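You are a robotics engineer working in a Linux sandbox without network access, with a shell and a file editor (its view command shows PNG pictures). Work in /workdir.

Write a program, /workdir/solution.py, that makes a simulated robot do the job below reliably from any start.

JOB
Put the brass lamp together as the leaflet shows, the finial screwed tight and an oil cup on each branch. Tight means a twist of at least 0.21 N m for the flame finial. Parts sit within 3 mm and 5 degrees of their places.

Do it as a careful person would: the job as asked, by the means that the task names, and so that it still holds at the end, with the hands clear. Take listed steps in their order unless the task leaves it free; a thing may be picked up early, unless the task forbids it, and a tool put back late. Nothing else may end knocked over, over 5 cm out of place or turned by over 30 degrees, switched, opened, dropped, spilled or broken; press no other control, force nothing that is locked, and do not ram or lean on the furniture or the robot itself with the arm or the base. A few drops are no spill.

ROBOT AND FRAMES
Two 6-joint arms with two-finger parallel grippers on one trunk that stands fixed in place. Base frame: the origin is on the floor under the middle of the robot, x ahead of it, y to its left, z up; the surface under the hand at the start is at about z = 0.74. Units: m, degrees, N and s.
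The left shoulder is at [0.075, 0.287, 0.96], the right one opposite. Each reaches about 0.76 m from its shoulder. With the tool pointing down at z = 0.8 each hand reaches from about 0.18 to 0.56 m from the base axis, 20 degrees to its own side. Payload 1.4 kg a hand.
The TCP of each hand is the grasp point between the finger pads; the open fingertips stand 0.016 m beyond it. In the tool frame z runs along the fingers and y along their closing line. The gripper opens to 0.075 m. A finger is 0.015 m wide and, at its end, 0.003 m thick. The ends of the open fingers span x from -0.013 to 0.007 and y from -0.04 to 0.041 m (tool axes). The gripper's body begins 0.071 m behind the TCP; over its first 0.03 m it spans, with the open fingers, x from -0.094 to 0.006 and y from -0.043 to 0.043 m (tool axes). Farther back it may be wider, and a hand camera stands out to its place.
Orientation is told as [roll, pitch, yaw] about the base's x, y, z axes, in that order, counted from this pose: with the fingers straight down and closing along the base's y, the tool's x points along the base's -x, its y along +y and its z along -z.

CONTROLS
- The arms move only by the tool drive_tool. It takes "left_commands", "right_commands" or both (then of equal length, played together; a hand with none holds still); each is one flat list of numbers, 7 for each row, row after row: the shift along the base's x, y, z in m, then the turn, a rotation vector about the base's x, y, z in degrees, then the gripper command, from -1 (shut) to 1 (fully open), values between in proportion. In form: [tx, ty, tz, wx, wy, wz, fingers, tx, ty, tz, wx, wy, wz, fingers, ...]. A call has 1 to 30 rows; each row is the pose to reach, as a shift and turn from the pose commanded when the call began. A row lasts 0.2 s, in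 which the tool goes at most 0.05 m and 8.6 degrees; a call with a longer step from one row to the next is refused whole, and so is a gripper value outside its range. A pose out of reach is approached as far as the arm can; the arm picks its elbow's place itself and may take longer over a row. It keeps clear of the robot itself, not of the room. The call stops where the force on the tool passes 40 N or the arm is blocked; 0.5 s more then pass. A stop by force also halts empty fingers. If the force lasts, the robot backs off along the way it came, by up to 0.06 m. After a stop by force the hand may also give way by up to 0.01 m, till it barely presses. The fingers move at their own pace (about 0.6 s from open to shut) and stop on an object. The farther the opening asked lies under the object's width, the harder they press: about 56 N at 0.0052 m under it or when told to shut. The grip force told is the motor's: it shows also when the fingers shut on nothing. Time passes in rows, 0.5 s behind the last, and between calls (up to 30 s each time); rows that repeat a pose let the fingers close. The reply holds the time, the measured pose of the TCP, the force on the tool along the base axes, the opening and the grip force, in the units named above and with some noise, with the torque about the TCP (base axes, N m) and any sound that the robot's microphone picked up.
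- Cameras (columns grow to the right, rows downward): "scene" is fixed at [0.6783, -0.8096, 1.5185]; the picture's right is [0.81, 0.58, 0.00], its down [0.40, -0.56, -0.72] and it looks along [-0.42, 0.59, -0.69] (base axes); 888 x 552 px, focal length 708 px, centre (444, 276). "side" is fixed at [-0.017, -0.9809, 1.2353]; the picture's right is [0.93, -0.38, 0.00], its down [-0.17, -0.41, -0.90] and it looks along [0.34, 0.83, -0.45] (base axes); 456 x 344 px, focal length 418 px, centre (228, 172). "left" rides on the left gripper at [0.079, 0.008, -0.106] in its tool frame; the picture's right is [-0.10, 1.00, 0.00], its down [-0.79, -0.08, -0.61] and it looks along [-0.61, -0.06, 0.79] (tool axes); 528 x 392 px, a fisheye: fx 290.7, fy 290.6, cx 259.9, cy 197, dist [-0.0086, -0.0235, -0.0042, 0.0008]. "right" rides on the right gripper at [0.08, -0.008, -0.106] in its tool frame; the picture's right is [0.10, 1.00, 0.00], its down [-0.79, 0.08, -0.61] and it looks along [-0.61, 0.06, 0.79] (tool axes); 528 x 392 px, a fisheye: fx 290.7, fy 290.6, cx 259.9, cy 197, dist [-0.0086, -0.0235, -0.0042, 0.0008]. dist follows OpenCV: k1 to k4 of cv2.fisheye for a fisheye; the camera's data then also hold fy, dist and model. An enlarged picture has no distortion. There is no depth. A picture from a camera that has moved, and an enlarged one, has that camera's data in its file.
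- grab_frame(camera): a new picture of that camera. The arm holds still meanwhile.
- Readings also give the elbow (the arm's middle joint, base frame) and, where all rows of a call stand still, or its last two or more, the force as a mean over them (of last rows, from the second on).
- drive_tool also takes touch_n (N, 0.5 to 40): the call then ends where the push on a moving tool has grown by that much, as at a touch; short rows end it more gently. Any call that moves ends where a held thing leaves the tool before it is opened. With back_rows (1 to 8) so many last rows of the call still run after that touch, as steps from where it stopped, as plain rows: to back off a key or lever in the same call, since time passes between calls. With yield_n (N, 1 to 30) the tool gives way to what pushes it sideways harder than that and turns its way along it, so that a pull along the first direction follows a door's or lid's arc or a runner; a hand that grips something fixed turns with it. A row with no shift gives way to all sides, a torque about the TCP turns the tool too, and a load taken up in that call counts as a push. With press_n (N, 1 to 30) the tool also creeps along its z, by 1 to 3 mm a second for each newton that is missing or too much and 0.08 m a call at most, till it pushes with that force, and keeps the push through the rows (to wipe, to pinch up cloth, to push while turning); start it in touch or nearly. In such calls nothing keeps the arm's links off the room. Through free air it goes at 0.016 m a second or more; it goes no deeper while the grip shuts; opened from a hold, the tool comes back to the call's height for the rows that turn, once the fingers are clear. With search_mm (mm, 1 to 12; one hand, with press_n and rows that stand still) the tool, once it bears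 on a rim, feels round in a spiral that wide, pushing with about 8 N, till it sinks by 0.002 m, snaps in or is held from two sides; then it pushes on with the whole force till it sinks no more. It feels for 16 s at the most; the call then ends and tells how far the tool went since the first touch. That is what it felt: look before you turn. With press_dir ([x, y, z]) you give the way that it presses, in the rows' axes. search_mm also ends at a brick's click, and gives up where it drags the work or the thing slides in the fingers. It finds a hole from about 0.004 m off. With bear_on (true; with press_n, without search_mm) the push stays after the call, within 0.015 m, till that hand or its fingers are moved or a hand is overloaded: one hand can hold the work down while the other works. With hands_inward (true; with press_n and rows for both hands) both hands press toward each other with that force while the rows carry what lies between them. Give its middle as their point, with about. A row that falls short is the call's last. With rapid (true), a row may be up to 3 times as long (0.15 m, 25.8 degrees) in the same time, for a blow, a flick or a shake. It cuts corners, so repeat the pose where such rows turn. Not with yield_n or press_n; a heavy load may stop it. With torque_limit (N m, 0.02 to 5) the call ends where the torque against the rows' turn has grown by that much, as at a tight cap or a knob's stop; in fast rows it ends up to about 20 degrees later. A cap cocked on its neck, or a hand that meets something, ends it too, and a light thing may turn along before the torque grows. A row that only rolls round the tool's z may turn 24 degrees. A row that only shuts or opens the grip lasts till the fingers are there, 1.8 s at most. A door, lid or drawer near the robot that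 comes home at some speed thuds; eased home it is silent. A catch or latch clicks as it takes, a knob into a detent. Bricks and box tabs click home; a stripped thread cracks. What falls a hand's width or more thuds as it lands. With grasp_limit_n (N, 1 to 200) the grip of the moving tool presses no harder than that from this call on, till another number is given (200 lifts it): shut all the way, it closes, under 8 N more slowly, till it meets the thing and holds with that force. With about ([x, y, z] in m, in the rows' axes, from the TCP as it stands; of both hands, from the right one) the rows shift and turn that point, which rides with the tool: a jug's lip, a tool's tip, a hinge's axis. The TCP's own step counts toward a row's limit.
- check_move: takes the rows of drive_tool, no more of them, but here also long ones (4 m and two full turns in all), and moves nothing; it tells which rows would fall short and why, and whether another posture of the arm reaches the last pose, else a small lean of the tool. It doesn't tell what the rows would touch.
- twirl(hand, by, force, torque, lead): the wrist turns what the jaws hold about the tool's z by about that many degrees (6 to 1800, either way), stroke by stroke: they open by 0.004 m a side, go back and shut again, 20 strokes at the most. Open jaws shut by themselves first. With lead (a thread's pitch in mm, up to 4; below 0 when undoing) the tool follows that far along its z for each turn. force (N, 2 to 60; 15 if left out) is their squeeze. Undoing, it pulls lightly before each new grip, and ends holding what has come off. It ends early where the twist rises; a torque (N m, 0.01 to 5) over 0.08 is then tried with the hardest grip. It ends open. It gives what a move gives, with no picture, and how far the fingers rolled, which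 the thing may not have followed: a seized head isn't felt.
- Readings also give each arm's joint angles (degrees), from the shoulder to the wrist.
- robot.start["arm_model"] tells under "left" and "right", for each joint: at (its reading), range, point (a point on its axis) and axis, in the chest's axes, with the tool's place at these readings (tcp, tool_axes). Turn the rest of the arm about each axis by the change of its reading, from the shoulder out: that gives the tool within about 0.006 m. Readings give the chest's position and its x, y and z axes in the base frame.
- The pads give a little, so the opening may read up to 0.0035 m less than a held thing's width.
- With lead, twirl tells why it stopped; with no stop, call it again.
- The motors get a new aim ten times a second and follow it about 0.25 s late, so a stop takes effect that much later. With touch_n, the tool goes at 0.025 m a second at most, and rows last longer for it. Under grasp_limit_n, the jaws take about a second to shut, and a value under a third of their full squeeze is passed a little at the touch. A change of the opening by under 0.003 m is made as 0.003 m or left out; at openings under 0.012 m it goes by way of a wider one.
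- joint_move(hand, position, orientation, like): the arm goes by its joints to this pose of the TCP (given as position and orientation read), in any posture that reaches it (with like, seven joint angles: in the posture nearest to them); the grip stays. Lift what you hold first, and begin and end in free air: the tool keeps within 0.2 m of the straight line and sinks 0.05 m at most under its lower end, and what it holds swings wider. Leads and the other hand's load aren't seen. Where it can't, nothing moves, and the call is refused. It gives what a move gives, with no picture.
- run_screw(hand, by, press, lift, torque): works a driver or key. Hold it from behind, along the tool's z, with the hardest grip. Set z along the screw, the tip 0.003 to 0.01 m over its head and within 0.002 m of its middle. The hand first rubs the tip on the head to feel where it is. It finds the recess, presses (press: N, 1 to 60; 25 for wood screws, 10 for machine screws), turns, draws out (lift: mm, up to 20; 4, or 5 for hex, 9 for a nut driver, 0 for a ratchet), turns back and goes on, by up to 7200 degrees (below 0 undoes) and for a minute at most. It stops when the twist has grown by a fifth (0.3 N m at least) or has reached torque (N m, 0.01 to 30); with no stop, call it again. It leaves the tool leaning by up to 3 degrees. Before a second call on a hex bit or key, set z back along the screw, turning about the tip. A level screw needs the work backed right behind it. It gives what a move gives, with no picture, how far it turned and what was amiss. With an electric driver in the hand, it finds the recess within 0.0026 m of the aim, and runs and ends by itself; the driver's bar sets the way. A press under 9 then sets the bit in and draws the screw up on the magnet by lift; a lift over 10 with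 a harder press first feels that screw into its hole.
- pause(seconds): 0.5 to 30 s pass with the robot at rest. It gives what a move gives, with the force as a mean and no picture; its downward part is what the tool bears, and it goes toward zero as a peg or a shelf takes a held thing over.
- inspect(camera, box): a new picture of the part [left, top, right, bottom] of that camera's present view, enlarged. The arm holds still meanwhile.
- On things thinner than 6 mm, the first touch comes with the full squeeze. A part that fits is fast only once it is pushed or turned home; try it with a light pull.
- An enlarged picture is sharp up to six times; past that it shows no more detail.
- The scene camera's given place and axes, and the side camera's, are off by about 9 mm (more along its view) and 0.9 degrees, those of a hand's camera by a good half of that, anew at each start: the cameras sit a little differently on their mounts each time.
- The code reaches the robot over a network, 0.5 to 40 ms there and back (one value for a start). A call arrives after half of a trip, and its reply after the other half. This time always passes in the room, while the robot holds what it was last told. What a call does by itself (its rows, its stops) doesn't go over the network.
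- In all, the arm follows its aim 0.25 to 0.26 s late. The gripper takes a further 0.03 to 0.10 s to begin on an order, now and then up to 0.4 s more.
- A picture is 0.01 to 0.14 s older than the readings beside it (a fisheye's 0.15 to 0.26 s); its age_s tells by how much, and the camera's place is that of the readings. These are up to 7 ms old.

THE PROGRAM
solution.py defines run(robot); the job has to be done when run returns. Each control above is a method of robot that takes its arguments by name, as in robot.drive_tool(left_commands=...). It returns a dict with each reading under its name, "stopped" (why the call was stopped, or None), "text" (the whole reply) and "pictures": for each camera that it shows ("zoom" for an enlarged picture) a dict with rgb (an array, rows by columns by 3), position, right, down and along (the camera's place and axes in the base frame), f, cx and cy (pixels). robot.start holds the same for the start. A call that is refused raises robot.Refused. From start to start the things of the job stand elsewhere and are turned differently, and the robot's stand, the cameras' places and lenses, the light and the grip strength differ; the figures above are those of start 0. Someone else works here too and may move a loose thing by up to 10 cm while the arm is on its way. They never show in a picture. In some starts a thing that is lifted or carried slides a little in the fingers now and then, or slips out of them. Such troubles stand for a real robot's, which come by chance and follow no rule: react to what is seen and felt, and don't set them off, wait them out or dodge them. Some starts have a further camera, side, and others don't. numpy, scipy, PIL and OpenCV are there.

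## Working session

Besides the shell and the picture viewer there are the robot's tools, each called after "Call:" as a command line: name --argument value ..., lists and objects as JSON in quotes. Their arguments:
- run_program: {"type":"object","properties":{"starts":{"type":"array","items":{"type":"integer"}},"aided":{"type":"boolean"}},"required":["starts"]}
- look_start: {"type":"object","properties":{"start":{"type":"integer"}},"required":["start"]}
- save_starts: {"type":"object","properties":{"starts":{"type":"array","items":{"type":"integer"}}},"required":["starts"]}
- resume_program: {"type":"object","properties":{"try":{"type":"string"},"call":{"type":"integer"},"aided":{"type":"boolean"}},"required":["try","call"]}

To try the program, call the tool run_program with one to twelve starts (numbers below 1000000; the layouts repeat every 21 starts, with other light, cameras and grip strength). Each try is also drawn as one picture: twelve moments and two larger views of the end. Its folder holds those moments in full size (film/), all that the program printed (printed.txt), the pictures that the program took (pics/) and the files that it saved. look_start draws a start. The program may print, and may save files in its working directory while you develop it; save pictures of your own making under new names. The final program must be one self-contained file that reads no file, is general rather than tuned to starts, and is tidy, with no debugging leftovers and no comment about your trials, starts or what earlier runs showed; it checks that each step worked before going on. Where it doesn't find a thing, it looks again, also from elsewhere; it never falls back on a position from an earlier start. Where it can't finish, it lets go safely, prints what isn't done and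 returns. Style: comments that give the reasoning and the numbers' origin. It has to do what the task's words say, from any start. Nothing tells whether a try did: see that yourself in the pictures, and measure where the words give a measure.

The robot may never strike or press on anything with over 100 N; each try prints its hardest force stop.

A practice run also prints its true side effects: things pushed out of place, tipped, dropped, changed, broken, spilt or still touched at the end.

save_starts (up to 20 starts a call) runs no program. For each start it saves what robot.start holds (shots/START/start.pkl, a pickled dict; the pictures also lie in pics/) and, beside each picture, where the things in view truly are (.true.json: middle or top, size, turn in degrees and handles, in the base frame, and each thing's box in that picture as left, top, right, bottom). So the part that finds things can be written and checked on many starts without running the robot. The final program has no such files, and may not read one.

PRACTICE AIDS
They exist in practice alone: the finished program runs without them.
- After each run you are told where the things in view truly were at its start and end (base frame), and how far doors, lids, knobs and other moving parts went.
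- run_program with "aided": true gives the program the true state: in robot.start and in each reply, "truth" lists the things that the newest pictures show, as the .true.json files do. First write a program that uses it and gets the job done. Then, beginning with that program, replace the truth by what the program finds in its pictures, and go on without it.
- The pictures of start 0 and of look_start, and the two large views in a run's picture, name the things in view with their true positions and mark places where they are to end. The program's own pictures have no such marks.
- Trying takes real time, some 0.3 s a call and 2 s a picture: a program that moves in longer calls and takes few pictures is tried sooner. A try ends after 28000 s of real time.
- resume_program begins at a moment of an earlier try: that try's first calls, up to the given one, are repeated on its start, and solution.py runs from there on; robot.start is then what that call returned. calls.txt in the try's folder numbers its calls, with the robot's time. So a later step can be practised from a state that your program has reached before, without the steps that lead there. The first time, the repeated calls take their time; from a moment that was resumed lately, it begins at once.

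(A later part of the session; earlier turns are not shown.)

View /workdir/runs/040_start140/zoom_scene.png

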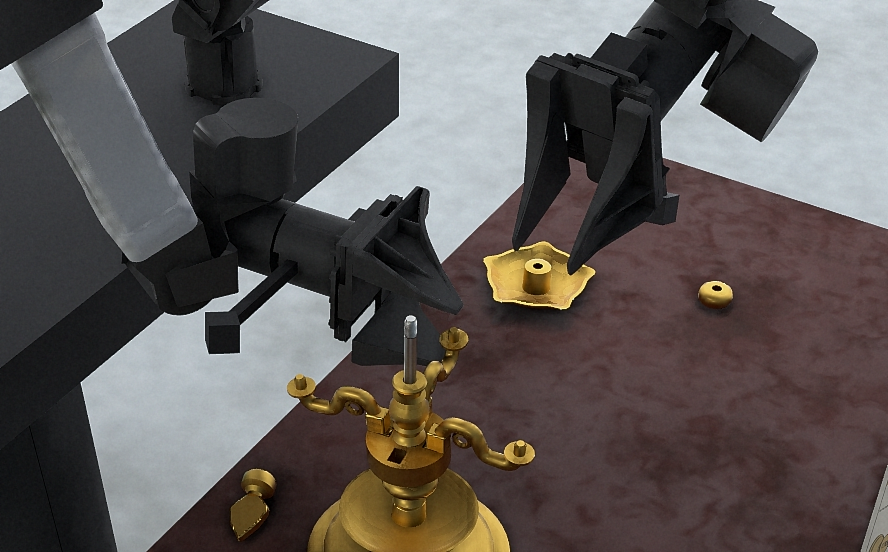

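View /workdir/runs/041_start133/zoom_scene.png

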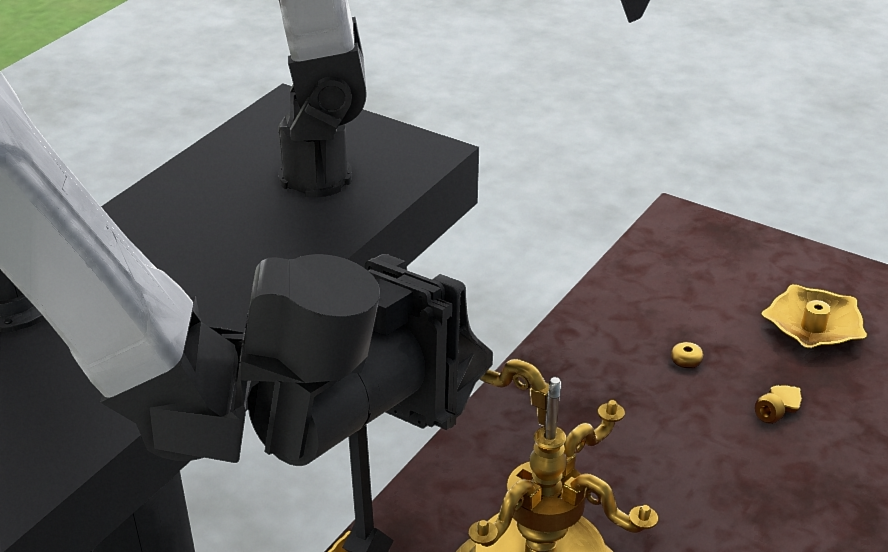

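```bash
cd /workdir && cat src/arm.py; cat src/dev.py; cat tools/sol_full.py; ls runs/039_start140 | head -30; grep -n "held up" runs/039_start140/log.txt
```

```text
from edges import *


# --- The arms ------------------------------------------------------------------------------------------------

# N, going by how far each part bends the arm
WEIGHT = {'dish': 1.8, 'stout': 1.45, 'ring': 3.0, 'slim': 1.2, 'branch': 1.0,
          'bowl': 1.9, 'bead': 0.65, 'finial': 0.8, 'cup': 0.7}


def finger_balls():
    """Balls that fill one finger, as x, y, z, radius in m, with y counted from the middle of the shut jaws."""
    cuts = np.array(DIMS['finger'])[::-1]
    balls = []
    for z in (14.8, 12.5, 9.5, 6, 2, -3, -9, -16, -24, -33, -43, -53):
        front, back, gap, thick = (np.interp(z, cuts[:, 0], cuts[:, k]) for k in range(1, 5))
        r = thick / 2
        count = int((front - back - 2 * r) / max(3, 1.6 * r)) + 2
        balls += [(x, gap + r, z, r) for x in np.linspace(front - r, back + r, count)]
    return np.array(balls) / 1000


FINGER_BALLS = finger_balls()
# The rails and the motor of the gripper, then the camera on its stalk; the task gives the outer measures.
PALM_BALLS = np.array([(x, y, -72, 15) for x in (-81, -56, -31, -6) for y in (-35, -12, 12, 35)]
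                      + [(-44, 0, z, 36) for z in (-108, -138, -168)] + [(-82, 0, -105, 20)]
                      + [(x, y, -97, 18) for x in (-82, -10) for y in (-27, 27)]
                      + [(x, 0, -117, 10) for x in (0, 16, 32, 48, 64)] + [(85, 0, -115, 20)]) / 1000
TIPS = np.tile(FINGER_BALLS[:, 2] > -0.03, 2)
SHUT_BALLS = np.vstack([FINGER_BALLS, FINGER_BALLS * [1, -1, 1, 1], PALM_BALLS])
JAW = np.r_[np.repeat([0.5, -0.5], len(FINGER_BALLS)), np.zeros(len(PALM_BALLS))]


def hand_balls(T, width):
    """Centres and radii of the gripper's balls at given poses and openings: the two fingers first."""
    return apply(T, SHUT_BALLS[:, :3]) + (np.asarray(width)[..., None] * JAW)[..., None] * T[..., None, :3, 1], SHUT_BALLS[:, 3]


def link_balls(side, q):
    """Centres and radii of balls round the links, sized from pictures of the robot."""
    _, points, axes = forward(side, q)
    _, shoulder, elbow, knuckle, wrist, _ = np.moveaxis(points, -2, 0)
    balls = [(wrist, 0.042), (wrist - 0.065 * axes[..., 4, :], 0.046), (knuckle, 0.052), (elbow, 0.058)]
    balls += [(elbow + (knuckle - elbow) * t, 0.05) for t in (0.2, 0.4, 0.6, 0.8)]
    balls += [(shoulder + (elbow - shoulder) * t, r) for t, r in ((0, 0.055), (0.27, 0.044), (0.52, 0.042), (0.77, 0.042))]
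    return np.stack([c for c, _ in balls], -2), np.array([r for _, r in balls])


def shaded(eye, X, centres, radii):
    """Which of the points the balls hide from the eye."""
    ray, C = X - eye, centres - eye
    t = np.clip(ray @ C.T / (ray * ray).sum(1)[:, None], 0, 1)
    return (norm(ray[:, None] * t[..., None] - C) < radii).any(1)


def home_for(side, eye):
    """A place to wait at, over the rod's height and out to the arm's own side, that hides little from the eye."""
    s, homes = -MIRROR[side], []
    work = np.array([(x, y, TABLE + z) for x in np.arange(0.33, 0.72, 0.04) for y in np.arange(-0.45, 0.46, 0.04)
                     for z in np.arange(0, 0.01 + 0.2 * (np.hypot(x - 0.48, y) < 0.1), 0.03)])
    for x, y, z, azimuth, tilt in ((0.29, 0.47, 1.02, 35, 25), (0.3, 0.47, 1.2, 35, 60), (0.08, 0.58, 1.02, 88, 25),
                                   (0.25, 0.52, 1.3, 50, 85)):
        T = pose(tilted(azimuth * s, tilt), [x, y * s, z])
        hidden = shaded(eye, work, *hand_balls(T, 0.075)) | shaded(eye, work, *link_balls(side, inverse(side, T)[0]))
        homes.append((hidden.mean() + 0.015 * len(homes), T))
    return min(homes, key=lambda home: home[0])[1]


def between(poses, shift, degrees):
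    """The way from the first pose through the others, in steps of at most that shift (m) and turn."""
    rows = []
    for here, ahead in zip(poses, poses[1:]):
        step = difference(ahead, here)
        count = int(max(norm(step[:3]) / shift, np.degrees(norm(step[3:])) / degrees)) + 1
        rows += [nudged(here, step * k / count) for k in range(1, count + 1)]
    return rows


PLAY = doubt(0.0008, 0.2)      # what changes from move to move: twice the scatter seen in free air


def arm_errors():
    """Mean and covariance of what parts the true tool from its reading, as the hands' cameras measure it.

    Six numbers each: the joints' zeros, a shift and turn of the whole arm at its shoulder, the gripper's seat
    on the wrist, and the play. The wrist's zeros are the large ones, and the shift makes up for most of the
    way that the fourth joint's error carries the tool."""
    mean = np.r_[np.zeros(6), 0.0006, 0, -0.0024, 0, -0.016, 0, 0.0006, -0.0002, -0.0009, np.zeros(9)]
    cov = block_diag(np.diag(np.radians([0.35, 0.35, 0.35, 3, 1.5, 2]) ** 2),
                     doubt([0.002, 0.003, 0.002], [0.12, 0.4, 0.2]), doubt(0.0007, 0.25), PLAY)
    tie = np.eye(24)
    tie[6:9, 3] = 0.231, 0, -0.042
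    return mean, tie @ cov @ tie.T


def flex(q):
    """Degrees by which the links bend under their own weight, unseen by the motors; measured likewise."""
    _, lift, bend, nod, tilt, _ = np.moveaxis(np.radians(q), -1, 0)
    pitch, none = lift + bend + nod, 0 * lift
    return np.stack([none, 0.43 * np.sin(lift) + 0.45 * np.sin(lift + bend - FORE_BEND), none,
                     0.67 * np.sin(pitch), -0.58 * np.cos(pitch) * np.cos(tilt), none], -1)


class Arm:
    """One arm: its motion, and its true tool pose T as the filter's correction of the reading."""
    GIVE = 0.07     # the links bend by this share of what a load or a push takes the motors off their aim
    # Degrees by which each link is measured to trail its aim. In the first joint, which no weight holds to one
    # side, part of that is backlash: the readings do not show it, though it is 2.5 mm at the tool.
    FRICTION, BACKLASH = np.array([0.27, 0.23, 0.23, 0.22, 0.16, 0.15]), 0.15
    STIFFNESS = np.radians([80, 80, 80, 10, 10, 10])    # N m a degree, measured: 3 N bend the arm by 0.02 m

    def __init__(self, bench, side):
        self.bench, self.side = bench, side
        self.index, self.errors = bench.belief.enrol(self, 24), arm_errors()[0]
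        self.loose = slice(self.index.stop - 6, self.index.stop)
        self.mistrust(1)
        self.read = self.command = read_pose(bench.robot.start, side)
        self.swivel = inverse(side, self.read)[0][0]
        self.note(bench.robot.start)
        self.opening, self.sag, self.working = self.width, np.zeros(6), 0.0
        self.held = self.pad = self.span = None
        self.home = home_for(side, np.array(bench.robot.start['pictures']['scene']['position']))
        self.lens = View(bench.robot.start['pictures'][side])
        self.camera = Frame(bench.belief, self.lens.read, doubt([0.004, 0.004, 0.006], 0.45, self.lens.read[:3, :3]), self)

    def basis(self, q):
        """How each of the errors moves the tool at these joint angles."""
        T, points, axes = forward(self.side, q)
        return np.hstack([np.vstack([np.cross(axes, T[:3, 3] - points).T, axes.T]),
                          lever(T[:3, 3] - SHOULDER[self.side]), np.kron(np.eye(2), T[:3, :3]), np.eye(6)])

    def nudge(self, x):
        self.errors = self.errors + x
        zeros, base, seat, self.slack = self.errors.reshape(4, 6)
        self.zeros, self.seat = np.degrees(zeros) + self.give, nudged(np.eye(4), seat)
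        self.base = shifted(about(SHOULDER[self.side], rot(base[3:])), base[:3])
        self.T = self.posed(self.q)

    def motion(self, at):
        J = np.zeros((6, len(self.bench.belief.cov)))
        J[:, self.index] = lever(at - self.T[:3, 3]) @ self.slopes
        return J

    def mistrust(self, share):
        """Add a share of the doubt that there is about the arm's errors at the start."""
        self.bench.belief.cov[self.index, self.index] += share * arm_errors()[1]

    def loosen(self, cov):
        self.bench.belief.cov[self.loose, self.loose] += cov

    def note(self, reply):
        """Take in a reading. What was learned of the sag and play fades over about 0.1 m or 30 degrees."""
        self.width, self.force = reply[self.side + '_grip_width'], np.array(reply[self.side + '_contact_force'])
        self.twist = reply[self.side + '_ft_torque'][2]
        self.q = inverse(self.side, read_pose(reply, self.side))[0]
        self.give = self.GIVE * np.clip(self.q - inverse(self.side, self.command)[0], -4, 4)
        self.q[0] = self.swivel = np.clip(self.swivel, self.q[0] - self.BACKLASH, self.q[0] + self.BACKLASH)
        before, self.read = self.read, forward(self.side, self.q)[0]
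        self.slopes = self.basis(self.q)
        moved = difference(self.read, before)
        moved = norm(moved[:3]) / 0.1 + norm(moved[3:]) / 0.5
        kept = np.exp(-moved)
        self.bench.belief.cov[self.loose] *= kept
        self.bench.belief.cov[:, self.loose] *= kept
        backlash = self.slopes[:, 0] * np.radians(self.BACKLASH) * (min(moved / 0.01, 1) * 0.3 + 0.5 * (1 - kept))
        self.loosen((1 - kept ** 2) * PLAY + np.outer(backlash, backlash))
        self.nudge(np.r_[np.zeros(18), (kept - 1) * self.errors[18:]])

    def reach(self, T):
        """Joint readings and room left for true tool poses."""
        q, room = inverse(self.side, inv(self.base) @ nudged(T, -self.slack) @ inv(self.seat), self.zeros)
        return q - flex(q), room

    def posed(self, q):
        """True tool poses for joint readings."""
        return nudged(self.base @ forward(self.side, q + flex(q) + self.zeros)[0] @ self.seat, self.slack)

    def balls(self, q=None, width=None):
        """Centres and radii of the balls of the hand and the links, now or at given joint angles."""
        hand = hand_balls(self.T if q is None else self.posed(q), self.width if width is None else width)
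        links = link_balls(self.side, (self.q if q is None else q) + self.zeros)
        return np.concatenate([hand[0], apply(self.base, links[0])], -2), np.r_[hand[1], links[1]]

    def droop(self, q):
        """Degrees by which the joints give under the part in the hand, or the twist that it works against."""
        T, points, axes = forward(self.side, q)
        torque = self.working * UP
        if self.holds():
            middle = apply(T @ self.held.frame.local, self.held.shape.centre)
            torque = WEIGHT[self.held.kind] * np.cross(UP, middle[..., None, :] - points)
        return (axes * torque).sum(-1) / self.STIFFNESS

    def aim(self, q):
        """The commanded poses at which the arm would stand at these joint angles, if it touched nothing."""
        q = q - self.droop(q)
        # The elbow is straight at 14 degrees. Keeping it bent, with its neighbours making up, costs 2 mm of reach.
        T = forward(self.side, q + np.maximum(23 - q[..., 2:3], 0) * [0, -0.49, 1, -0.51, 0, 0])[0]
        return shifted(T @ pose(rot(-self.sag[3:])), -self.sag[:3])

    def send(self, rows, **options):
        """One call of the drive, through the poses."""
        bench, steps = self.bench, np.array([difference(T, self.command) for T in rows])
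        grip = np.full(len(rows), np.clip(self.opening / 0.0375 - 1, -1, 1))
        order = {self.side + '_commands': np.column_stack([steps[:, :3], np.degrees(steps[:, 3:]), grip]).ravel().tolist()}
        # A row that falls short would move the commanded pose without a word, so the robot is asked first.
        if np.abs(steps).max() > 0.005 and any('short' in key for key in bench.call('check_move', **order)):
            log('SHORT', bench.robot.last['text'], len(rows), self.q, inverse(self.side, rows[-1]))  # DEV
            raise Trouble(f'the {self.side} arm would fall short')
        reply = bench.call('drive_tool', **order, **options)
        self.command = rows[-1]
        for arm in bench.arms:
            if reply['stopped']:    # the robot then aims both hands at where they are
                arm.command = read_pose(reply, arm.side)
            arm.note(reply)
        if reply['stopped']:
            self.command = self.aim(self.q)
            raise Trouble(f'the {self.side} arm was stopped: {reply["stopped"]}')

    def play(self, poses, **options):
        """Command the poses in turn, in rows that keep within 0.05 m and 8.6 degrees, and come to rest:
        the arm trails by 0.25 s, and a picture may be as much older than its readings."""
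        rows = between([self.command, *poses], 0.045, 7.5)
        rows += rows[-1:] * 2
        while rows:
            turns = [norm(difference(T, self.command)[3:]) for T in rows[:30]]
            count = np.argmax(np.append(turns, np.inf) > 2.5)
            self.send(rows[:count], **options)
            rows = rows[count:]
        for _ in range(2):
            behind = difference(self.aim(self.q), self.command)
            if norm(behind[:3]) < 0.025 and norm(behind[3:]) < 0.12:
                return
            log('astray', self.side, behind * 1000, self.force, self.q)  # DEV
            self.send([self.command] * 5)
        raise Trouble(f'the {self.side} arm is held up')

    def steer(self, q, free=True):
        """Go through the postures, each joint aimed ahead by its friction and the tool above by its sag.

        The sag (base axes for the shift, tool axes for the turn) is learned only in free air, and only by a
        share of each miss, as much of that is scatter. In touch, what the tool falls short by tells the push."""
        way = np.clip(np.diff(q, axis=0, prepend=[self.q]) / 0.15, -1, 1)
        for swivel in q[:, 0]:
            self.swivel = np.clip(self.swivel, swivel - self.BACKLASH, swivel + self.BACKLASH)
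        self.play(self.aim(q + self.FRICTION * way))
        if free:
            miss = difference(self.read, forward(self.side, q[-1])[0])
            DEV.bend(self, np.r_[miss, self.sag] * 1000, way[-1], len(q))  # DEV
            step = np.r_[np.clip(miss[:3], -0.006, 0.006), np.clip(miss[3:] @ self.read[:3, :3], -0.02, 0.02)]
            self.sag = self.sag + 0.45 * step

    def follow(self, poses, pace=0.015, free=True):
        """Go straight from one true pose to the next, at most pace (m) in a row."""
        q, room = self.reach(np.array(between([self.T, *poses], pace, 330 * pace)))
        if room.min() < min(-2, self.reach(self.T)[1] - 0.5):
            raise Trouble(f'a pose is out of the {self.side} arm\'s reach')
        self.steer(q, free)

    def settle(self, T, within, tries=4):
        """Go to a pose close by, and again if the tool is not within so many m of it.

        A tool that stays well off touches something: what it falls short by is then no sag to be learned."""
        sag, misses = self.sag, [np.inf]
        for _ in range(tries):
            error = difference(T, self.T)
            if norm(error[:3]) < within and norm(error[3:]) < 0.008 + within * 4:
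                return
            self.follow([T])
            misses.append(norm(difference(T, self.T)[:3]))
            if min(misses[-2:]) > 0.003 and misses[-1] > 0.75 * misses[-2]:
                self.sag = sag
                log('      blocked', difference(T, self.T) * 1000, self.force)  # DEV
                return
            log('      settle', difference(T, self.T) * 1000, self.sag * 1000)  # DEV

    def holds(self):
        """Whether the fingers still stand about as far apart as when they took the thing."""
        return self.held is not None and self.width > 0.6 * self.span

    def slipped(self, cov):
        """Allow for the held part having moved round the pinch."""
        J = lever(self.held.T[:3, 3] - apply(self.T, self.pad))
        self.held.frame.loosen(J @ cov @ J.T)

    def relax(self):
        """Stop pushing: aim the arm at where it is."""
        self.working = 0.0
        self.steer(self.q[None], free=False)

    def grip(self, opening, force=None):
        """Set the opening; with a force, shut on a thing."""
        if opening and self.holds():
            raise Trouble(f'the {self.side} hand is not free')
        self.opening = opening
        self.play([self.command], **({'grasp_limit_n': force} if force else {}))
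import os, time, cv2, numpy as np
np.set_printoptions(precision=1, suppress=True, linewidth=170)
class DEV:
    f = None; cap = 1e9; n = 0; calls = 0; on = True; t0 = time.time(); pics = True; dump = False
def log(*a):
    if not DEV.on: return
    if DEV.f is None: DEV.f = open('log.txt', 'w')
    print('%4d' % DEV.calls, *[round(float(x), 2) if isinstance(x, (float, np.floating)) else x for x in a], file=DEV.f, flush=True)
def show(t, name, need):
    if not DEV.on: return
    DEV.n += 1
    d = (t.T[:3, 3] - t.guess[:3, 3]) * 1000
    log('   fit#%d %s %s q %.2f sur %.0f share %.2f' % (DEV.n, getattr(t.view, 'name', ''), name, t.quality, t.surprise, t.share), d, '' if t.worth >= need else 'REJECTED')
    if DEV.dump==2 and t.view.dist is None and name!='jaws' and t.scale>2500:
        import pickle; os.makedirs('dump',exist_ok=True); v=t.view
        pickle.dump(dict(name=name,png=cv2.imencode('.png',v.rgb)[1],f=v.f,c=v.c,C=t.camera,T=t.T,q=t.quality,cam=v.name,solids=getattr(t.hidden,'solids',None)),open('dump/%04d.pkl'%DEV.n,'wb'))
    if not DEV.pics or not hasattr(t, 'px') or not len(t.px): return
    import copy
    t = copy.copy(t)
    if not t.draw(): return
    t.probe(4); t.match(0)
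    c = (t.px.min(0) + t.px.max(0)) / 2; h = np.ptp(t.px, axis=0).max() * .7 + 8; s = 300 / (2 * h)
    im = cv2.warpAffine(t.view.rgb[:, :, ::-1].copy(), np.array([[s, 0, 150 - c[0] * s], [0, s, 150 - c[1] * s]]), (300, 300))
    for p, g, f in zip(t.px, t.gap, t.found):
        ok = f > 0.15 and abs(g) < 1 + 1.6 * t.sigma
        cv2.circle(im, tuple(np.rint(((p - c) * s + 150) * 16).astype(int)), 16, (0, 255, 0) if ok else (255, 0, 255), -1, cv2.LINE_AA, 4)
    os.makedirs('fits', exist_ok=True); cv2.imwrite('fits/%04d.jpg' % DEV.n, im, [cv2.IMWRITE_JPEG_QUALITY, 85])
def bend(arm, behind, way, n):
    if DEV.on and os.path.exists('log.txt'):
        with open('bend.txt', 'a') as f: print(DEV.calls, arm.side, arm.held.kind if arm.holds() else 'none', n, *np.round(np.r_[arm.q, behind, way, arm.droop(arm.q)], 3), file=f)
DEV.bend = bend
from contextlib import contextmanager
@contextmanager
def suppress(E):
    try: yield
    except E as e: log('trouble passed over:', e)
class Counted:
    def __init__(self, robot): self.robot = robot; self.start = robot.start; self.Refused = robot.Refused; self.truth = robot.start.get('truth')
    def __getattr__(self, name):
        def call(**kw):
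            if DEV.calls > DEV.cap: DEV.cap = 1e9; raise TimeoutError('call cap')
            r = getattr(self.robot, name)(**kw); DEV.calls += 1; self.last = r
            if 'ound' in r.get('text', ''): log('SOUND', [l for l in r['text'].split('\n') if 'ound' in l])
            return r
        return call
import os; os.environ['OMP_NUM_THREADS']=os.environ['OPENBLAS_NUM_THREADS']='1'
import sys; sys.path.insert(0,'/workdir/src')
from exp import *
cv2.setNumThreads(1)
@guarded
def run(robot):
    DEV.cap=2600
    try: main.run(Counted(robot))
    finally: b=DEV.bench; log('LEFT',[s[0] for s in steps_left(b)]); audit(b)
bend.txt
calls.txt
ckpt_1181.pkl
ckpt_1227.pkl
ckpt_126.pkl
ckpt_1274.pkl
ckpt_1331.pkl
ckpt_1383.pkl
ckpt_200.pkl
ckpt_255.pkl
ckpt_312.pkl
ckpt_366.pkl
ckpt_416.pkl
ckpt_491.pkl
ckpt_539.pkl
ckpt_560.pkl
ckpt_590.pkl
ckpt_63.pkl
ckpt_670.pkl
ckpt_686.pkl
ckpt_736.pkl
ckpt_790.pkl
ckpt_837.pkl
film
film.png
fits
log.txt
pics
printed.txt
solution.py
507: 468 TROUBLE the right arm is held up 
510: 480 trouble passed over: the right arm is held up
```

```bash
cd /workdir && cat src/plan.py src/grips.py; sed -n 1,242p src/bench.py
```

```text
from grips import *


# --- Choosing arm, grip and seat -----------------------------------------------------------------------------

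FAIR = 2.6      # a way that costs more is so tight or so stretched that a detour is worth looking for


def cheapest(bound, surcharge, limit=np.inf, most=2400):
    """The least bound + surcharge and its place, the slow surcharge being worked out only where it may matter."""
    best, order = (limit, None), np.argsort(bound, axis=None)
    for start in range(0, min(order.size, most), 40):
        batch = order[start:start + 40]
        batch = batch[bound.flat[batch] < best[0] - 0.05]
        if not len(batch):
            break
        total = bound.flat[batch] + surcharge(*np.unravel_index(batch, bound.shape))
        if total.min() < best[0]:
            best = total.min(), np.unravel_index(batch[total.argmin()], bound.shape)
    return best


class Spots:
    """Poses on the table, to take a thing from or to put it down at.

    drop: how far the fingers may reach under the thing, which then falls that little way."""

    def __init__(self, poses, extra=0.0, ignore=(), drop=0.0):
        self.poses, self.extra, self.ignore, self.drop = poses, extra, ignore, drop

    def bound(self, arm, T, pad):
        cost = strain(arm, T)
        near = np.isfinite(cost)
        centres, radii = hand_balls(T[near], 0.04)
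        low = (centres[..., 2] - radii - 0.004 * (SHUT_BALLS[:, 2] < -0.03)).min(-1) - TABLE
        grazing = np.where(low > 0.0008 - self.drop, np.maximum(-500 * low, 0), np.inf)
        cost[near] += strain(arm, standoff(T[near], 0.04)) / 2 + grazing
        return cost + self.extra

    def surcharge(self, space, T, pad, width):
        q = space.arm.reach(np.array([T, standoff(T, 0.025), standoff(T, 0.05)]))[0]
        return crowding(space.clearance(q, opened(width), floor=0.005 + self.drop).min(0), 0.003)


class Seats:
    """Poses on the lamp that a part may go to, straight down from depth above; each on its holder."""

    def __init__(self, kind, holders, places, ignore=()):
        self.kind, self.holders, self.places, self.ignore = kind, holders, np.array(places), ignore
        self.depth = PEGS[kind] if kind in PEGS else ROD - LEVELS[kind]

    @property
    def poses(self):
        return np.array([holder.T for holder in self.holders]) @ self.places

    def rest(self, holder, place):
        """How a part comes to rest at a place, and the doubt of that. A branch droops by its tenon's play."""
        droop = turn([0, 1, 0], 3.0 * (self.kind == 'branch'))
        yaw = 0 if self.kind in ROUND else 1.5 if self.kind == 'branch' else 4
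        return holder.T @ place @ pose(droop), doubt([0.0005, 0.0005, 0.0015], [1, 1, yaw])

    def swing(self, T, pad):
        """Degrees by which the hand has to swing down round its pinch, lest the rod's tip meet the palm.

        The palm begins 0.056 m behind the pinch; from 66 degrees on, the rod passes in front of it."""
        over = TABLE + ROD + 0.006 - (T[..., 2, 3] + (T[..., 2, :3] * pad).sum(-1))
        need = np.minimum(np.degrees(np.arccos(0.056 / np.maximum(over, 0.056))), 66)
        return np.maximum(need - np.degrees(np.arctan2(-T[..., 2, 0], -T[..., 2, 2])), 0) * (need > 0) * (self.kind in LEVELS)

    def bound(self, arm, T, pad):
        swing = self.swing(T, pad)
        top, low = shifted(T, (self.depth + 0.02) * UP), strain(arm, swung(T, pad, swing))
        # A part that is let go on the rod before it is down slides the rest of the way: possible, but rough.
        low = np.where(swing > 0, np.minimum(low, 3) + np.maximum(swing - 16, 0) / 20, low)
        return (strain(arm, top) + low) * 0.7

    def surcharge(self, space, T, pad, width):
        top, low = shifted(T, self.depth * UP), swung(T, pad, self.swing(T, pad))
        gap = space.clearance(space.arm.reach(np.array([shifted(top, 0.02 * UP), top, low]))[0], opened(width, 0.003))
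        slides = self.swing(T, pad) > 0
        return crowding(gap[:2].min(0), 0.001) + np.minimum(crowding(gap[2], 0.001), np.where(slides, 2, np.inf))


def swung(T, pad, degrees):
    """The tool swung round the pinch, its camera's side going down."""
    R = turn([0, -1, 0], degrees)
    return T @ pose(R, pad - (R @ pad[..., None])[..., 0])


class Way:
    """The cheapest way to bring a thing from a pose on the table to one of the goal's poses."""

    def __init__(self, bench, thing, goal, start=None, limit=np.inf, most=1200):
        self.cost, self.arm = limit, None
        grips, table = Grips.of(thing.kind), Spots(thing.T if start is None else start)
        for arm in bench.arms:
            picks = table.poses @ grips.T
            first = grips.cost + table.bound(arm, picks, None) + thing.failed(arm, grips.T)
            usable = np.flatnonzero(np.isfinite(first))
            T, pads, widths = goal.poses @ grips.T[usable, None], grips.pad[usable], grips.width[usable]
            bound = first[usable, None] + goal.bound(arm, T, pads[:, None])
            space = Space(bench, arm, [thing, *goal.ignore], other=False)
            order = np.argsort(bound.min(1, initial=np.inf))[:most]
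            for batch in np.split(order, range(40, len(order), 40)):
                batch = batch[bound[batch].min(1, initial=np.inf) < self.cost - 0.05]
                if not len(batch):
                    break
                crowd = table.surcharge(space, picks[usable[batch]], None, widths[batch])
                cost, place = cheapest(bound[batch] + crowd[:, None], lambda i, j: goal.surcharge(
                    space, T[batch[i], j], pads[batch[i]], widths[batch[i]]), self.cost, 240)
                if place:
                    self.cost, self.arm, self.grip, self.seat = cost, arm, usable[batch[place[0]]], place[1]


def best_seat(bench, arm, goal):
    """The goal's cheapest pose for what the arm holds, as it truly sits in the fingers."""
    T, space = goal.poses @ inv(arm.held.frame.local), Space(bench, arm, other=False)
    place = cheapest(goal.bound(arm, T, arm.pad), lambda j: goal.surcharge(space, T[j], arm.pad, arm.width))[1]
    if not place:
        raise Trouble(f'the {arm.held.kind} cannot be placed as it is held')
    return place[0]
from bench import *


# --- Ways to hold each part ----------------------------------------------------------------------------------

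def girdle(height, width, cost=0.0):
    """Pinches across a turned part at one height, from every side."""
    return [((0, 0, height), (np.cos(a), np.sin(a), 0), width, cost) for a in np.radians(np.arange(0, 180, 15))]


def slant(x, z, degrees, width, cost):
    """A pinch within the plane y = 0, which is level while a branch or the finial lies on its side."""
    return (x, 0, z), tuple(turn([0, -1, 0], degrees)[:, 0]), width, cost


# Each pinch: its middle (mm) and its direction in the part's axes, the width there (mm), and a cost that
# ranks a grip on flat faces or a tall cylinder before one on a lip or a tube.
PINCHES = {
    'dish': girdle(15.5, 24), 'bowl': girdle(21.5, 24), 'ring': girdle(9.5, 58), 'bead': girdle(7, 30),
    'stout': girdle(20, 38.7), 'slim': girdle(25, 26.4),
    'cup': [((1.7 * x, 1.7 * y, 27), (x, y, 0), 46.6, 0) for x, y, _ in circle(1, 0, 5)]
    + [((-18.6 * x, -18.6 * y, 23.5), tuple(unit([x, y, k])), 4 + 5 * k, 1.5 + k)
       for x, y, _ in circle(1, 0, 5) for k in (0.5, 1)]
    + [((0, 0, 1), (-y, x, 0), 24.4, 1.5) for x, y, _ in circle(1, 0, 5)],
    'finial': girdle(5.7, 26) + [((0, 0, 33), (0, 1, 0), 6, 0.3), ((0, 0, 32), (1, 0, 0), 31, 1.0)]
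    + [slant(0, 5.7, degrees, 27.6, 1 + abs(degrees) / 30) for degrees in (-30, -15, 15, 30)],
    'branch': [((3.5, 0, 9), (0, 1, 0), 11.6, 0), ((20, 0, 26), (0, 1, 0), 10, 0.6), ((45, 0, 7.5), (0, 1, 0), 10, 0.8),
               ((60, 0, 20.5), (0, 1, 0), 20, 1.0), slant(0, -8.5, 0, 11.8, 0.3), slant(60, 22.5, 0, 20, 0.8),
               slant(60, 22, -13, 20, 1.0), slant(32, 16.3, 33, 11.5, 0.8), slant(32, 16, -28, 58, 1.6),
               slant(12.3, 6.7, 53, 57, 1.0), slant(56.5, 16.7, 85, 29.5, 1.2)],
}
# Places on the pads to pinch with (mm, tool axes), and their cost: the deeper, the more room for error.
PADS = (((-2, 0, 4), 0.0), ((0, 0, 8), 0.1), ((0.5, 0, 10.3), 0.2), ((1, 0, 12), 0.4))
SPARES = np.array([0.009, 0.007, 0.005, 0.0035])    # m between each open finger and the part: the most that fits
COMING = pose(p=np.outer([0, 0.01], -UP))[:, None]      # the open hand at the part, and on its way there


class Grips:
    """All grips on one kind of part that keep the hand off the rest of it; T is the tool in the part's axes."""
    known = {}

    def __init__(self, kind):
        tree, found, tested = cKDTree(SHAPE[kind].skin()), [], {}

        def gaps(T, width):
            return tree.query(hand_balls(T, width)[0], distance_upper_bound=0.04)[0] - SHUT_BALLS[:, 3]

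        for middle, across, width, cost in PINCHES[kind]:
            first = unit(np.cross(across, UP if abs(across[2]) < 0.9 else [1, 0, 0]))
            ahead = turn(across, np.arange(0, 360, 10)) @ first
            R = np.vstack([np.stack([np.cross(y, ahead), y + 0 * ahead, ahead], -1) for y in np.outer([1, -1], across)])
            for pad, more in PADS:
                T = pose(R, (middle - R @ pad) / 1000)
                case = middle, pad, None if kind in ROUND + ('ring',) else across     # round parts: one side will do
                if case not in tested:
                    shut = gaps(T, width / 1000 + 0.0025)
                    fits = np.flatnonzero((shut[:, :len(TIPS)].min(1) > 0.0003) & (shut[:, len(TIPS):].min(1) > 0.004))
                    openings = opened(width / 1000, SPARES[:4 if kind == 'branch' else 1])
                    room = np.minimum([gaps(T[fits] @ COMING, opening).min((0, 2)) for opening in openings], 0.004)
                    tested[case] = [row for row in zip(fits, openings[room.argmax(0)], room.max(0)) if row[2] > 0.0022]
                found += [(T[k], width / 1000, opening, cost + more + 200 * (0.004 - room), np.array(pad) / 1000)
                          for k, opening, room in tested[case]]
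        self.T, self.width, self.opening, self.cost, self.pad = map(np.array, zip(*found))

    @classmethod
    def of(cls, kind):
        if kind not in cls.known:
            cls.known[kind] = cls(kind)
        return cls.known[kind]


def opened(width, spare=SPARES[0]):
    return np.minimum(width + 2 * spare, 0.075)


def standoff(T, by):
    """The tool drawn back from a part on the table: half along its fingers, half upward."""
    return shifted(T, by * unit(UP - T[..., :3, 2]))


def strain(arm, T):
    """Cost of tool poses that come near the end of a joint or of the reach; infinite beyond."""
    q, room = arm.reach(T)
    folded = np.maximum(np.abs(q[..., 4] - 90) - 55, 0) / 15    # wrist nearly locked: it swings wide for little
    return np.where(room > 1, 4 / np.maximum(room, 1) + folded, np.inf)


def crowding(gap, least):
    """Cost of a free distance: infinite under the least, and fading over the next centimetre."""
    return np.where(gap > least, 0.8 * np.exp(np.minimum(least - gap, 0) / 0.004), np.inf)
from space import *


# --- The parts, the cameras, and looking at the one with the other -------------------------------------------

ORDER = ['dish', 'stout', 'ring', 'slim', *['branch'] * 4, 'bowl', 'bead', 'finial', *['cup'] * 4]     # the leaflet's
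ROD = 0.219         # height of the rod's tip
# Height at which each part sits on the rod: the foot's neck, then the parts' own heights added up.
LEVELS = {'dish': 0.0405, 'stout': 0.0605, 'ring': 0.1005, 'slim': 0.1185, 'bowl': 0.1685, 'bead': 0.1945,
          'finial': 0.2085}
STACK = ['foot', *LEVELS]
PEGS = {'branch': 0.016, 'cup': 0.009}      # length of a branch's tenon, and of its pin
# How each kind can rest on the table: the upward direction in its own axes and the height of its origin (mm).
UPRIGHT = ((0, 0, 1), 0)
RESTS = {kind: [UPRIGHT] for kind in ('foot', 'dish', 'stout', 'ring', 'slim', 'bowl', 'bead', 'cup')}
RESTS['branch'] = [((0.06, 1, 0), 6.6), ((0.06, -1, 0), 6.6), ((-0.36, 0, 0.93), 17), ((0.06, 0, 1), 17)]
RESTS['finial'] = [((0.22, 0.954, -0.2), 14.8), ((-0.22, 0.954, -0.2), 14.8)]
PUT_WAYS = {'branch': 3, 'finial': 1}    # how many of these are steady enough to put a part down in
LYING, TEETER = ('branch', 'finial'), doubt(0.0007, 2)      # these rest less surely than on a flat foot
ROUND = ('foot', 'dish', 'stout', 'slim', 'bead')     # these look alike however they are turned
SYMMETRY = {'ring': 90, 'bowl': 72, 'cup': 72}        # and these after so many degrees
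# How a part may come to lie after a fall, worked out from its shape.
FALLEN = {'dish': [((0, 0, -1), 20)], 'bowl': [((0, 0, -1), 26)], 'ring': [((0, 0, -1), 18), ((1, 0, 0), 29)],
          'stout': [((1, 0, 0), 19.4), ((0.9, 0, 0.45), 9.5), ((0.9, 0, -0.45), 27.4)], 'slim': [((1, 0, 0), 13.2)],
          'bead': [((1, 0, 0), 14.9)], 'finial': [UPRIGHT, ((0, 0.98, -0.2), 13)],
          'cup': [((0, 0, -1), 28)] + [((x, y, 0.41), 11) for x, y, _ in circle(1, 0, 20)[:4]]}
TWO_ENDED = ('stout', 'slim', 'bead')       # these are alike either way up
ON_EDGE = {'cup': 25, 'ring': 29}       # radius of the parts that can be righted in two quarter turns
FIXTURES = ('leaflet', 'block')


def laid(kind, rest, R, place):
    """Poses of a part at rest in one of its ways, turned by R, with its middle over a place on the table."""
    up, height = unit(rest[0]), rest[1] / 1000
    R = R @ rot(unit(np.cross(up, UP) + [1e-9, 0, 0]) * np.radians(angle(up, UP)))
    return pose(R, (place - R @ SHAPE[kind].centre) * [1, 1, 0] + [0, 0, TABLE + height])


def resting(shift, degrees):
    """Doubt of a thing that lies on a level face: free to slide and to turn, but not to rise or lean."""
    return doubt([shift, shift, 0.0002], [0.15, 0.15, degrees])


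class Thing:
    """A part of the lamp: loose on the table, held by an arm, or fitted to another part."""

    def __init__(self, bench, kind, T, cov):
        self.kind, self.shape = kind, SHAPE[kind]
        self.fitted, self.seen, self.lost = False, False, True
        self.failures, self.fitting, self.refuted, self.origin = [], None, None, T
        self.frame = Frame(bench.belief, T, cov)
        self.shapes = [self.shape, SHAPE['rod']] if kind == 'foot' else [self.shape]

    @property
    def T(self):
        return self.frame.T

    @property
    def centre(self):
        return apply(self.T, self.shape.centre)

    @property
    def upset(self):
        return self.kind in ON_EDGE and self.T[2, 2] < -0.5

    def skin(self):
        return apply(self.T, np.vstack([shape.skin() for shape in self.shapes]))

    def failed(self, arm, grips):
        """A cost for the grips that are like one that has failed with this arm."""
        cost = np.zeros(len(grips))
        for who, G in self.failures:
            apart = norm(grips[:, :3, :3].reshape(-1, 9) - G[:3, :3].ravel()) + norm(grips[:, :3, 3] - G[:3, 3]) / 0.03
            cost += (who is arm) * 1.2 * np.exp(-apart / 0.6)
        return cost

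    def load(self):
        """A thinned-out skin, in the axes of the hand that holds the thing."""
        points = self.shape.skin()
        return apply(self.frame.local, points[::len(points) // 80 + 1])


class Bench:
    """The robot, and all that it knows of the table."""

    def __init__(self, robot):
        self.robot, self.belief = robot, Belief()
        self.things, self.clutter = [], np.zeros((0, 3))
        self.arms = [Arm(self, side) for side in SIDES]
        # The side camera is left out: it is not always there, and too far off to tell small parts apart.
        self.lenses = {name: View(robot.start['pictures'][name]) for name in ('scene', *SIDES)}
        T = self.lenses['scene'].read       # the task: off by about 9 mm, more along the view, and 0.9 degrees
        self.cameras = {'scene': Frame(self.belief, T, doubt([0.008, 0.008, 0.016], 0.8, T[:3, :3]))}
        self.cameras.update({arm.side: arm.camera for arm in self.arms})
        self.aimed = self.tight = self.checked = False      # the steps of the job that add no part

    def other(self, arm):
        return self.arms[arm is self.arms[0]]

    def nearest(self, thing):
        return min(self.arms, key=lambda arm: norm(SHOULDER[arm.side] - thing.centre))

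    def fitted(self, kind):
        return [thing for thing in self.things if thing.kind == kind and thing.fitted]

    def loose(self, kind):
        return [thing for thing in self.things if thing.kind == kind and not thing.fitted]

    def lost(self):
        return [thing for thing in self.things if thing.lost and thing.kind not in FIXTURES]

    def call(self, control, **arguments):
        try:
            return getattr(self.robot, control)(**arguments)
        except self.robot.Refused as refusal:
            raise Trouble(f'{control} was refused: {refusal}') from refusal

    def snap(self, name, at=None, radius=0.0):
        """A camera's whole picture, or an enlarged one of a ball round a point; None if that is out of sight."""
        view = None
        if at is None:
            view = View(self.call('grab_frame', camera=name)['pictures'][name])
        else:
            lens, P = self.lenses[name], apply(inv(self.cameras[name].T), at)
            middle, half = lens.project(P), max(radius / norm(P) * lens.f, lens.h / 12)
            if angle(P, UP) < 56 and (middle > 8).all() and (middle < [lens.w - 8, lens.h - 8]).all():
                low, high = np.maximum(middle - half, 0), np.minimum(middle + half, [lens.w, lens.h])
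                box = [int(v) for v in (*low, *high)]
                view = View(self.call('inspect', camera=name, box=box)['pictures']['zoom'])
        if view:
            view.camera, view.name = self.cameras[name], name
        return view

    def screen(self, camera, but=None, fingers=True, arms=None, margin=0.0005):
        """A test of which points the arms, and the parts but one, hide from a camera."""
        solids = [(shape, inv(t.T), margin) for t in self.things if t is not but and not t.lost for shape in t.shapes]
        balls = [np.zeros((0, 4))]
        for arm in self.arms if arms is None else arms:
            centres, radii = arm.balls()
            own = camera is arm.camera
            if fingers:
                solids += [(SHAPE[name], inv(arm.T @ pose(p=[0, sign * arm.width / 2, 0])), margin + 0.001 * (not own))
                           for name, sign in (('finger', 1), ('thumb', -1))]
            solids.append((SHAPE['palm'], inv(arm.T), 0.0))
            if not own:
                balls.append(np.column_stack([centres, radii])[len(TIPS) + 16:])
        balls = np.vstack(balls)

        def hidden(eye, X):
            out = shaded(eye, X, balls[:, :3], balls[:, 3])
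            for shape, back, grown in solids:
                if not out.all():
                    out[~out] = shape.hides(apply(back, eye), apply(back, X[~out]), grown)
            return out
        hidden.solids = [([k for k in SHAPE if SHAPE[k] is s][0], b, m) for s, b, m in solids]  # DEV
        return hidden

    def trace(self, view, thing, shape=None):
        """The thing's edges in a picture, as believed now."""
        cov = self.belief.spread(thing.frame, view.camera, thing.T[:3, 3])
        return Trace(view, view.camera.T, shape or thing.shape, thing.T, cov, self.screen(view.camera, thing))

    def accept(self, trace, frame):
        self.belief.learn(frame, trace.view.camera, trace.T, trace.A, trace.b)

    def waver(self, thing, shift, degrees):
        """Add doubt to the hands and to a thing: it may move in the fingers, or turn and shift with what carries it."""
        for arm in self.arms:
            arm.loosen(doubt(shift / 2, shift * 110))
        if thing.frame.parent in self.arms:
            return thing.frame.parent.slipped(doubt(shift * 0.7, degrees))
        for part in self.things:
            if part is thing or part.kind == 'ring' and thing.kind in PEGS and thing.frame.parent:
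                part.frame.loosen(resting(0, degrees * (part.kind not in ROUND)))
        root = thing.frame
        while root.parent:
            root = root.parent
        root.loosen(resting(shift / 2, 0))

    def measure(self, view, thing, shape=None, need=0.6):
        """Fit the thing in a picture and learn from it. True if it is there, False if not, None if hidden."""
        trace = self.trace(view, thing, shape) if view else None
        if not trace or not trace.draw() or trace.share < 0.2:
            return None
        holder = thing.frame.parent if thing.frame.parent in self.arms else None
        before, best, nearest, draw = self.belief.cov, None, trace, np.random.default_rng(0)
        # The filter may be too sure: the lamp can shift, and a part can slide or swing in the fingers. The
        # wider the doubt that a match needs, the better it has to be.
        levels = [(0, 0, 0), (0.002, 2, 0.08), (0.006, 8, 0.16)] + [(0.006, 20, 0.17)] * 2 * bool(holder)
        for level, (shift, degrees, toll) in enumerate(levels):
            self.belief.cov, starts = before.copy(), []
            self.waver(thing, shift, degrees)
            if holder and shift:
                swings = draw.normal(0, np.radians(degrees) * np.array([0.6, 1.2, 0.6]), (level + 1, 3)) @ holder.T[:3, :3].T
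                starts = [about(apply(holder.T, holder.pad), R) @ nearest.T for R in rot(np.vstack([swings, -swings]))]
            trace = self.trace(view, thing, shape).search(starts)
            nearest = max(nearest, trace, key=lambda fit: fit.quality)
            show(trace, (thing.kind if shape is not SHAPE['tip'] else 'tip') + '+' * bool(shift), need + toll)  # DEV
            if trace.worth - toll > (best[0] if best else need):
                best = trace.worth - toll, trace, self.belief.cov
            if best and best[0] > 0.74:
                break
        self.belief.cov = best[2] if best else before
        if best:
            self.accept(best[1], thing.frame)
        return bool(best)

    def calibrate(self, arm):
        """Find the camera's true seat on the hand from the outlines of the fingers, at two openings.

        Dark fingers show badly against a dark table, so the hand is rolled to other backgrounds if need be."""
        shots = []
        for roll in (0, 70, -70):
            with suppress(Trouble):
                if roll:
                    travel(self, arm, arm.home @ pose(turn(UP, roll)))
                for opening in (0.03, 0.06):
                    arm.grip(opening)
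                    views = self.snap(arm.side), self.snap(arm.side, apply(arm.T, [0, 0, -0.005]), 0.055)
                    shots = [(view, jaws(arm.width)) for view in views] + shots
            # The camera is off most along its view, by up to 0.02 m, which the outlines' size has to tell.
            starts = shifted(arm.T, np.outer(np.linspace(-0.024, 0.024, 11), unit((arm.T - arm.camera.T)[:3, 3])))
            quality, T, cov = max((self.fit_jaws(arm, shots, start) for start in starts), key=lambda fit: fit[0])
            for _ in range(4):
                quality, T, cov = self.fit_jaws(arm, shots, T)
            log('CALIBRATED', arm.side, roll, quality, difference(T, arm.T) * 1000)  # DEV
            if quality > 0.85:
                break
        J = lever(arm.camera.T[:3, 3] - T[:3, 3])
        arm.camera.put(arm.T @ inv(T) @ arm.camera.T, J @ cov @ J.T * (1 if quality > 0.8 else 25), arm)

    def fit_jaws(self, arm, shots, T):
        """Fit the fingers in one picture after another, from a guess of the tool's pose.

        Gives the mean quality of the four best fits, and the tool's pose and doubt if the camera is as stated."""
        cov, qualities = self.belief.spread(arm, arm.camera, arm.T[:3, 3]), [0.0] * 4
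        for view, shape in shots:
            trace = Trace(view, arm.camera.T, shape, T, cov, self.screen(arm.camera, fingers=False)).search()
            qualities.append(trace.worth)
            if trace.worth > 0.7:
                T, cov = trace.T, np.linalg.inv(np.linalg.inv(cov) + trace.A)
        return np.sort(qualities)[-4:].mean(), T, cov
```

```bash
cd /workdir && tools/l.sh 039_start140 416 495 170 "fit#" | head -70; cat src/exp.py; cat tools/dryall.sh; ls tools
```

```text
 416 witnessed branch [1 1 1]
 416 seated branch [ 0.2 0.3 -0. ] 3.18
 418 PLAN branch 2.32 ('right', np.int64(1775), np.int64(1)) 0
 426 settle [ 1.4 -0. 0.9 1.4 -1.2 -3.5] [-1.4 0.5 -1.5 2.1 3.5 -2.9]
 429 settle [-2.5 -0.5 -1.3 1.5 8.3 -0.2] [-0.3 0.7 -0.9 0.4 0. -2.5]
 431 settle [ 1.1 0.1 -0.1 -3.4 -3. -1. ] [-0.8 0.6 -0.8 0.1 2. -3. ]
 433 settle [-0.6 0.2 -1.1 0.9 -0.9 4.9] [-0.4 0.5 -0.3 0.9 1.7 -1. ]
 435 settle [-0.9 0.4 -0.7 2.3 1. 1.1] [-0.1 0.3 -0. 1.6 0.9 -0.7]
 435 before close [ 0.9 -0.4 0.7 -2.3 -1. -1.1]
 436 closed 25.9 29.5
 439 in hand 25.9 [ 1.7 -4.6 0.2 -0.8 -0.2 -5.2]
 443 face left -96 5 0.27
 448 off [-0.9 0.2 38.4 -0.1 0.3 0.1] sd [3.4 4.6 2.9 3.3 6.9 4.2]
 450 settle [ 0.4 -0.4 0.1 -0.9 2.8 -0.1] [0.3 0.6 0.8 0.4 0.6 2.3]
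 452 off [-0.1 0.8 19.1 0.1 0.1 -0.2] sd [2.9 3.9 2.7 3.3 5.3 3.4]
 454 sink 12.12 0.0 [-0. 0.9 15.1 0.4 -0.1 0. ] [-0.5 0.6 0.3]
 456 sink 8.13 0.0 [-0.4 -0.2 9.1 0.2 -0. 0. ] [-1. -1. 0.5]
 458 off [-0.7 -0.8 9.1 0. 0.1 -0.1] sd [3.3 4.1 3.4 3.8 5.8 3.6]
 460 sink 2.06 0.0 [-0.4 -0.5 2.8 0. -0.1 -0.2] [-0.2 -1.5 0. ]
 461 sink -2.0 0.0 [-0.2 -0.4 -0.8 0.1 -0.2 -0.2] [-2.1 -1.5 -0.2]
 462 sink -6.0 1.5 [ 0.4 0.5 -1.3 0.7 -0.8 -0.1] [0.4 1.4 0.3]
 466 astray right [ -0.6 -3.3 -27.3 -75.3 45.5 8.9] [ 2. 3.5 -6.8] [ 63.6 52.4 109.4 -68.4 147.6 -88.6]
 467 astray right [ -0.6 -3.3 -27.7 -77. 45.3 9.4] [ 0.8 0.8 -4.7] [ 63.6 52.5 109.4 -68.5 147.6 -88.7]
 468 TROUBLE the right arm is held up 
 478 astray right [ 0.1 -4.8 -37.5 -95.1 65.3 15.8] [ 2.1 0.3 -6.3] [ 65.1 45.4 114.7 -56.7 147. -85.9]
 479 astray right [ -0. -4.9 -37.5 -95.1 65.3 15.8] [ 1.9 1.1 -6.1] [ 65.1 45.4 114.7 -56.8 147. -85.9]
 480 trouble passed over: the right arm is held up
from main import *
import main, sys,os,pickle; sys.path.insert(0,'/workdir/tools')
from sim0 import true_pose, KEY
DEV.on=True
def alltruth(robot):
    seen={}; pics={}
    for c in ('scene','side','left','right'):
        try: r=robot.grab_frame(camera=c)
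        except robot.Refused: continue
        pics.update(r['pictures'])
        for t in r.get('truth',[]): seen[tuple(t['centre'])]=t
    return list(seen.values()),dict(robot.start,pictures=pics)
def compare_truth(b,thing,truth):
    L=[true_pose(t) for t in truth]
    if not L or thing.kind in FIXTURES: return 'at %s %.0f'%(thing.T[:3,3]*100,heading(thing.T[:3,0]))
    k,T=min(L,key=lambda x:norm(apply(x[1],SHAPE[x[0]].centre)-thing.centre))
    per=1 if k in ROUND else SYMMETRY.get(k,360)
    d=(thing.centre-apply(T,SHAPE[k].centre))*1000; yaw=wrapped(heading(thing.T[:3,0])-heading(T[:3,0]),per)
    return '%s d %s yaw %.0f up %s true %s'%('ok' if k==thing.kind and norm(d)<30 else 'WRONG '+k,d,yaw,thing.T[2,:3],T[2,:3])
def found(b,thing,view): log('FOUND',thing.kind,view.name,compare_truth(b,thing,b.robot.last.get('truth',[])))
DEV.found=found
def keep(b,view,*more):
    if not DEV.dump: return
    import gzip
    r=b.robot; b.robot=None; L=b.lenses; b.lenses=None; lens=[a.lens for a in b.arms]; lv=view.levels; view.levels=[]; rgb=view.rgb; view.rgb=cv2.imencode('.png',rgb)[1]
    for a in b.arms: a.lens=None
    for t in b.things: t.shape=t.shapes=None
    os.makedirs('keep',exist_ok=True); pickle.dump((b,view,r.last.get('truth',[]))+more,open('keep/%s%04d.pkl'%('z' if more else 'o',DEV.calls),'wb'))
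    b.robot=r; b.lenses=L; view.levels=lv; view.rgb=rgb; reshape(b)
    for a,l in zip(b.arms,lens): a.lens=l
def reshape(b):
    for a in b.arms: a.working=0.0; a.nudge(0); a.home=home_for(a.side,b.cameras['scene'].T[:3,3])
    for t in b.things: t.shape=SHAPE[t.kind]; t.shapes=[t.shape,SHAPE['rod']] if t.kind=='foot' else [t.shape]
def unkeep(f):
    out=pickle.load(open(f,'rb')); reshape(out[0]); out[1].rgb=cv2.imdecode(out[1].rgb,1); return out
DEV.keep=keep
def setup(robot):
    b=Bench(Counted(robot)); get_ready(b); return b
def audit(b):
    seen={}
    for c in b.cameras:
        for t in b.robot.grab_frame(camera=c).get('truth',[]): seen[tuple(t['centre'])]=t
    for t in b.things: log('AUDIT',t.kind,'LOST' if t.lost else compare_truth(b,t,list(seen.values())))
def save(b,*more):
    r=b.robot; b.robot=None
    pickle.dump((b,)+more,open('ckpt_%d.pkl'%DEV.calls,'wb')); b.robot=r; log('CKPT')
def load(robot,run,call):
    import glob
    out=pickle.load(open(glob.glob('/workdir/runs/%s*/ckpt_%d.pkl'%(run,call))[0],'rb')); b=out[0]
    b.robot=Counted(robot); DEV.calls=call
    reshape(b)
    return out if len(out)>1 else b
def tell(b,*names):
    r=b.robot.grab_frame(camera='scene')
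    for t in r.get('truth',[]):
        if KEY[t['name']] in names: log('TRUE',{k:v for k,v in t.items() if k not in('size','box','handles')})
DEV.save=save
def guarded(f):
    def run(robot):
        import traceback
        try: f(robot)
        except Exception: log('CRASH',traceback.format_exc()[-900:]); print('crash')
        import resource; log('END',time.process_time(),time.time()-DEV.t0,resource.getrusage(0).ru_maxrss>>10)
    return run
#!/bin/bash
cd /workdir/tools; export OMP_NUM_THREADS=1 OPENBLAS_NUM_THREADS=1
echo ${@:-$(seq 0 20)} | xargs -n1 -P2 python3 dry.py > ../v/dall.txt 2>&1; sort -n ../v/dall.txt | uniq | tail -25
__pycache__
build.py
ck.py
dbg.py
dry.py
dryall.sh
ed
fits.py
g.sh
heldup.py
ident1.py
ident2.py
ident3.py
ident4.py
ident5.py
kin_old.py
l.sh
law.py
lying.py
mont.py
names.py
ov.py
parfit.py
pc.py
pics.py
pp.py
rect.py
sagstat.py
sim0.py
slips.py
sol_full.py
sol_ident.py
sol_law.py
sub.py
t1.py
t10.py
t11.py
t12.py
t13.py
t14.py
t15.py
t16.py
t17.py
t18.py
t19.py
t2.py
t3.py
t4.py
t5.py
t6.py
t7.py
t8.py
t9.py
t93.py
t9b.py
tcal.py
tw.py
unused.py
wt.py
```

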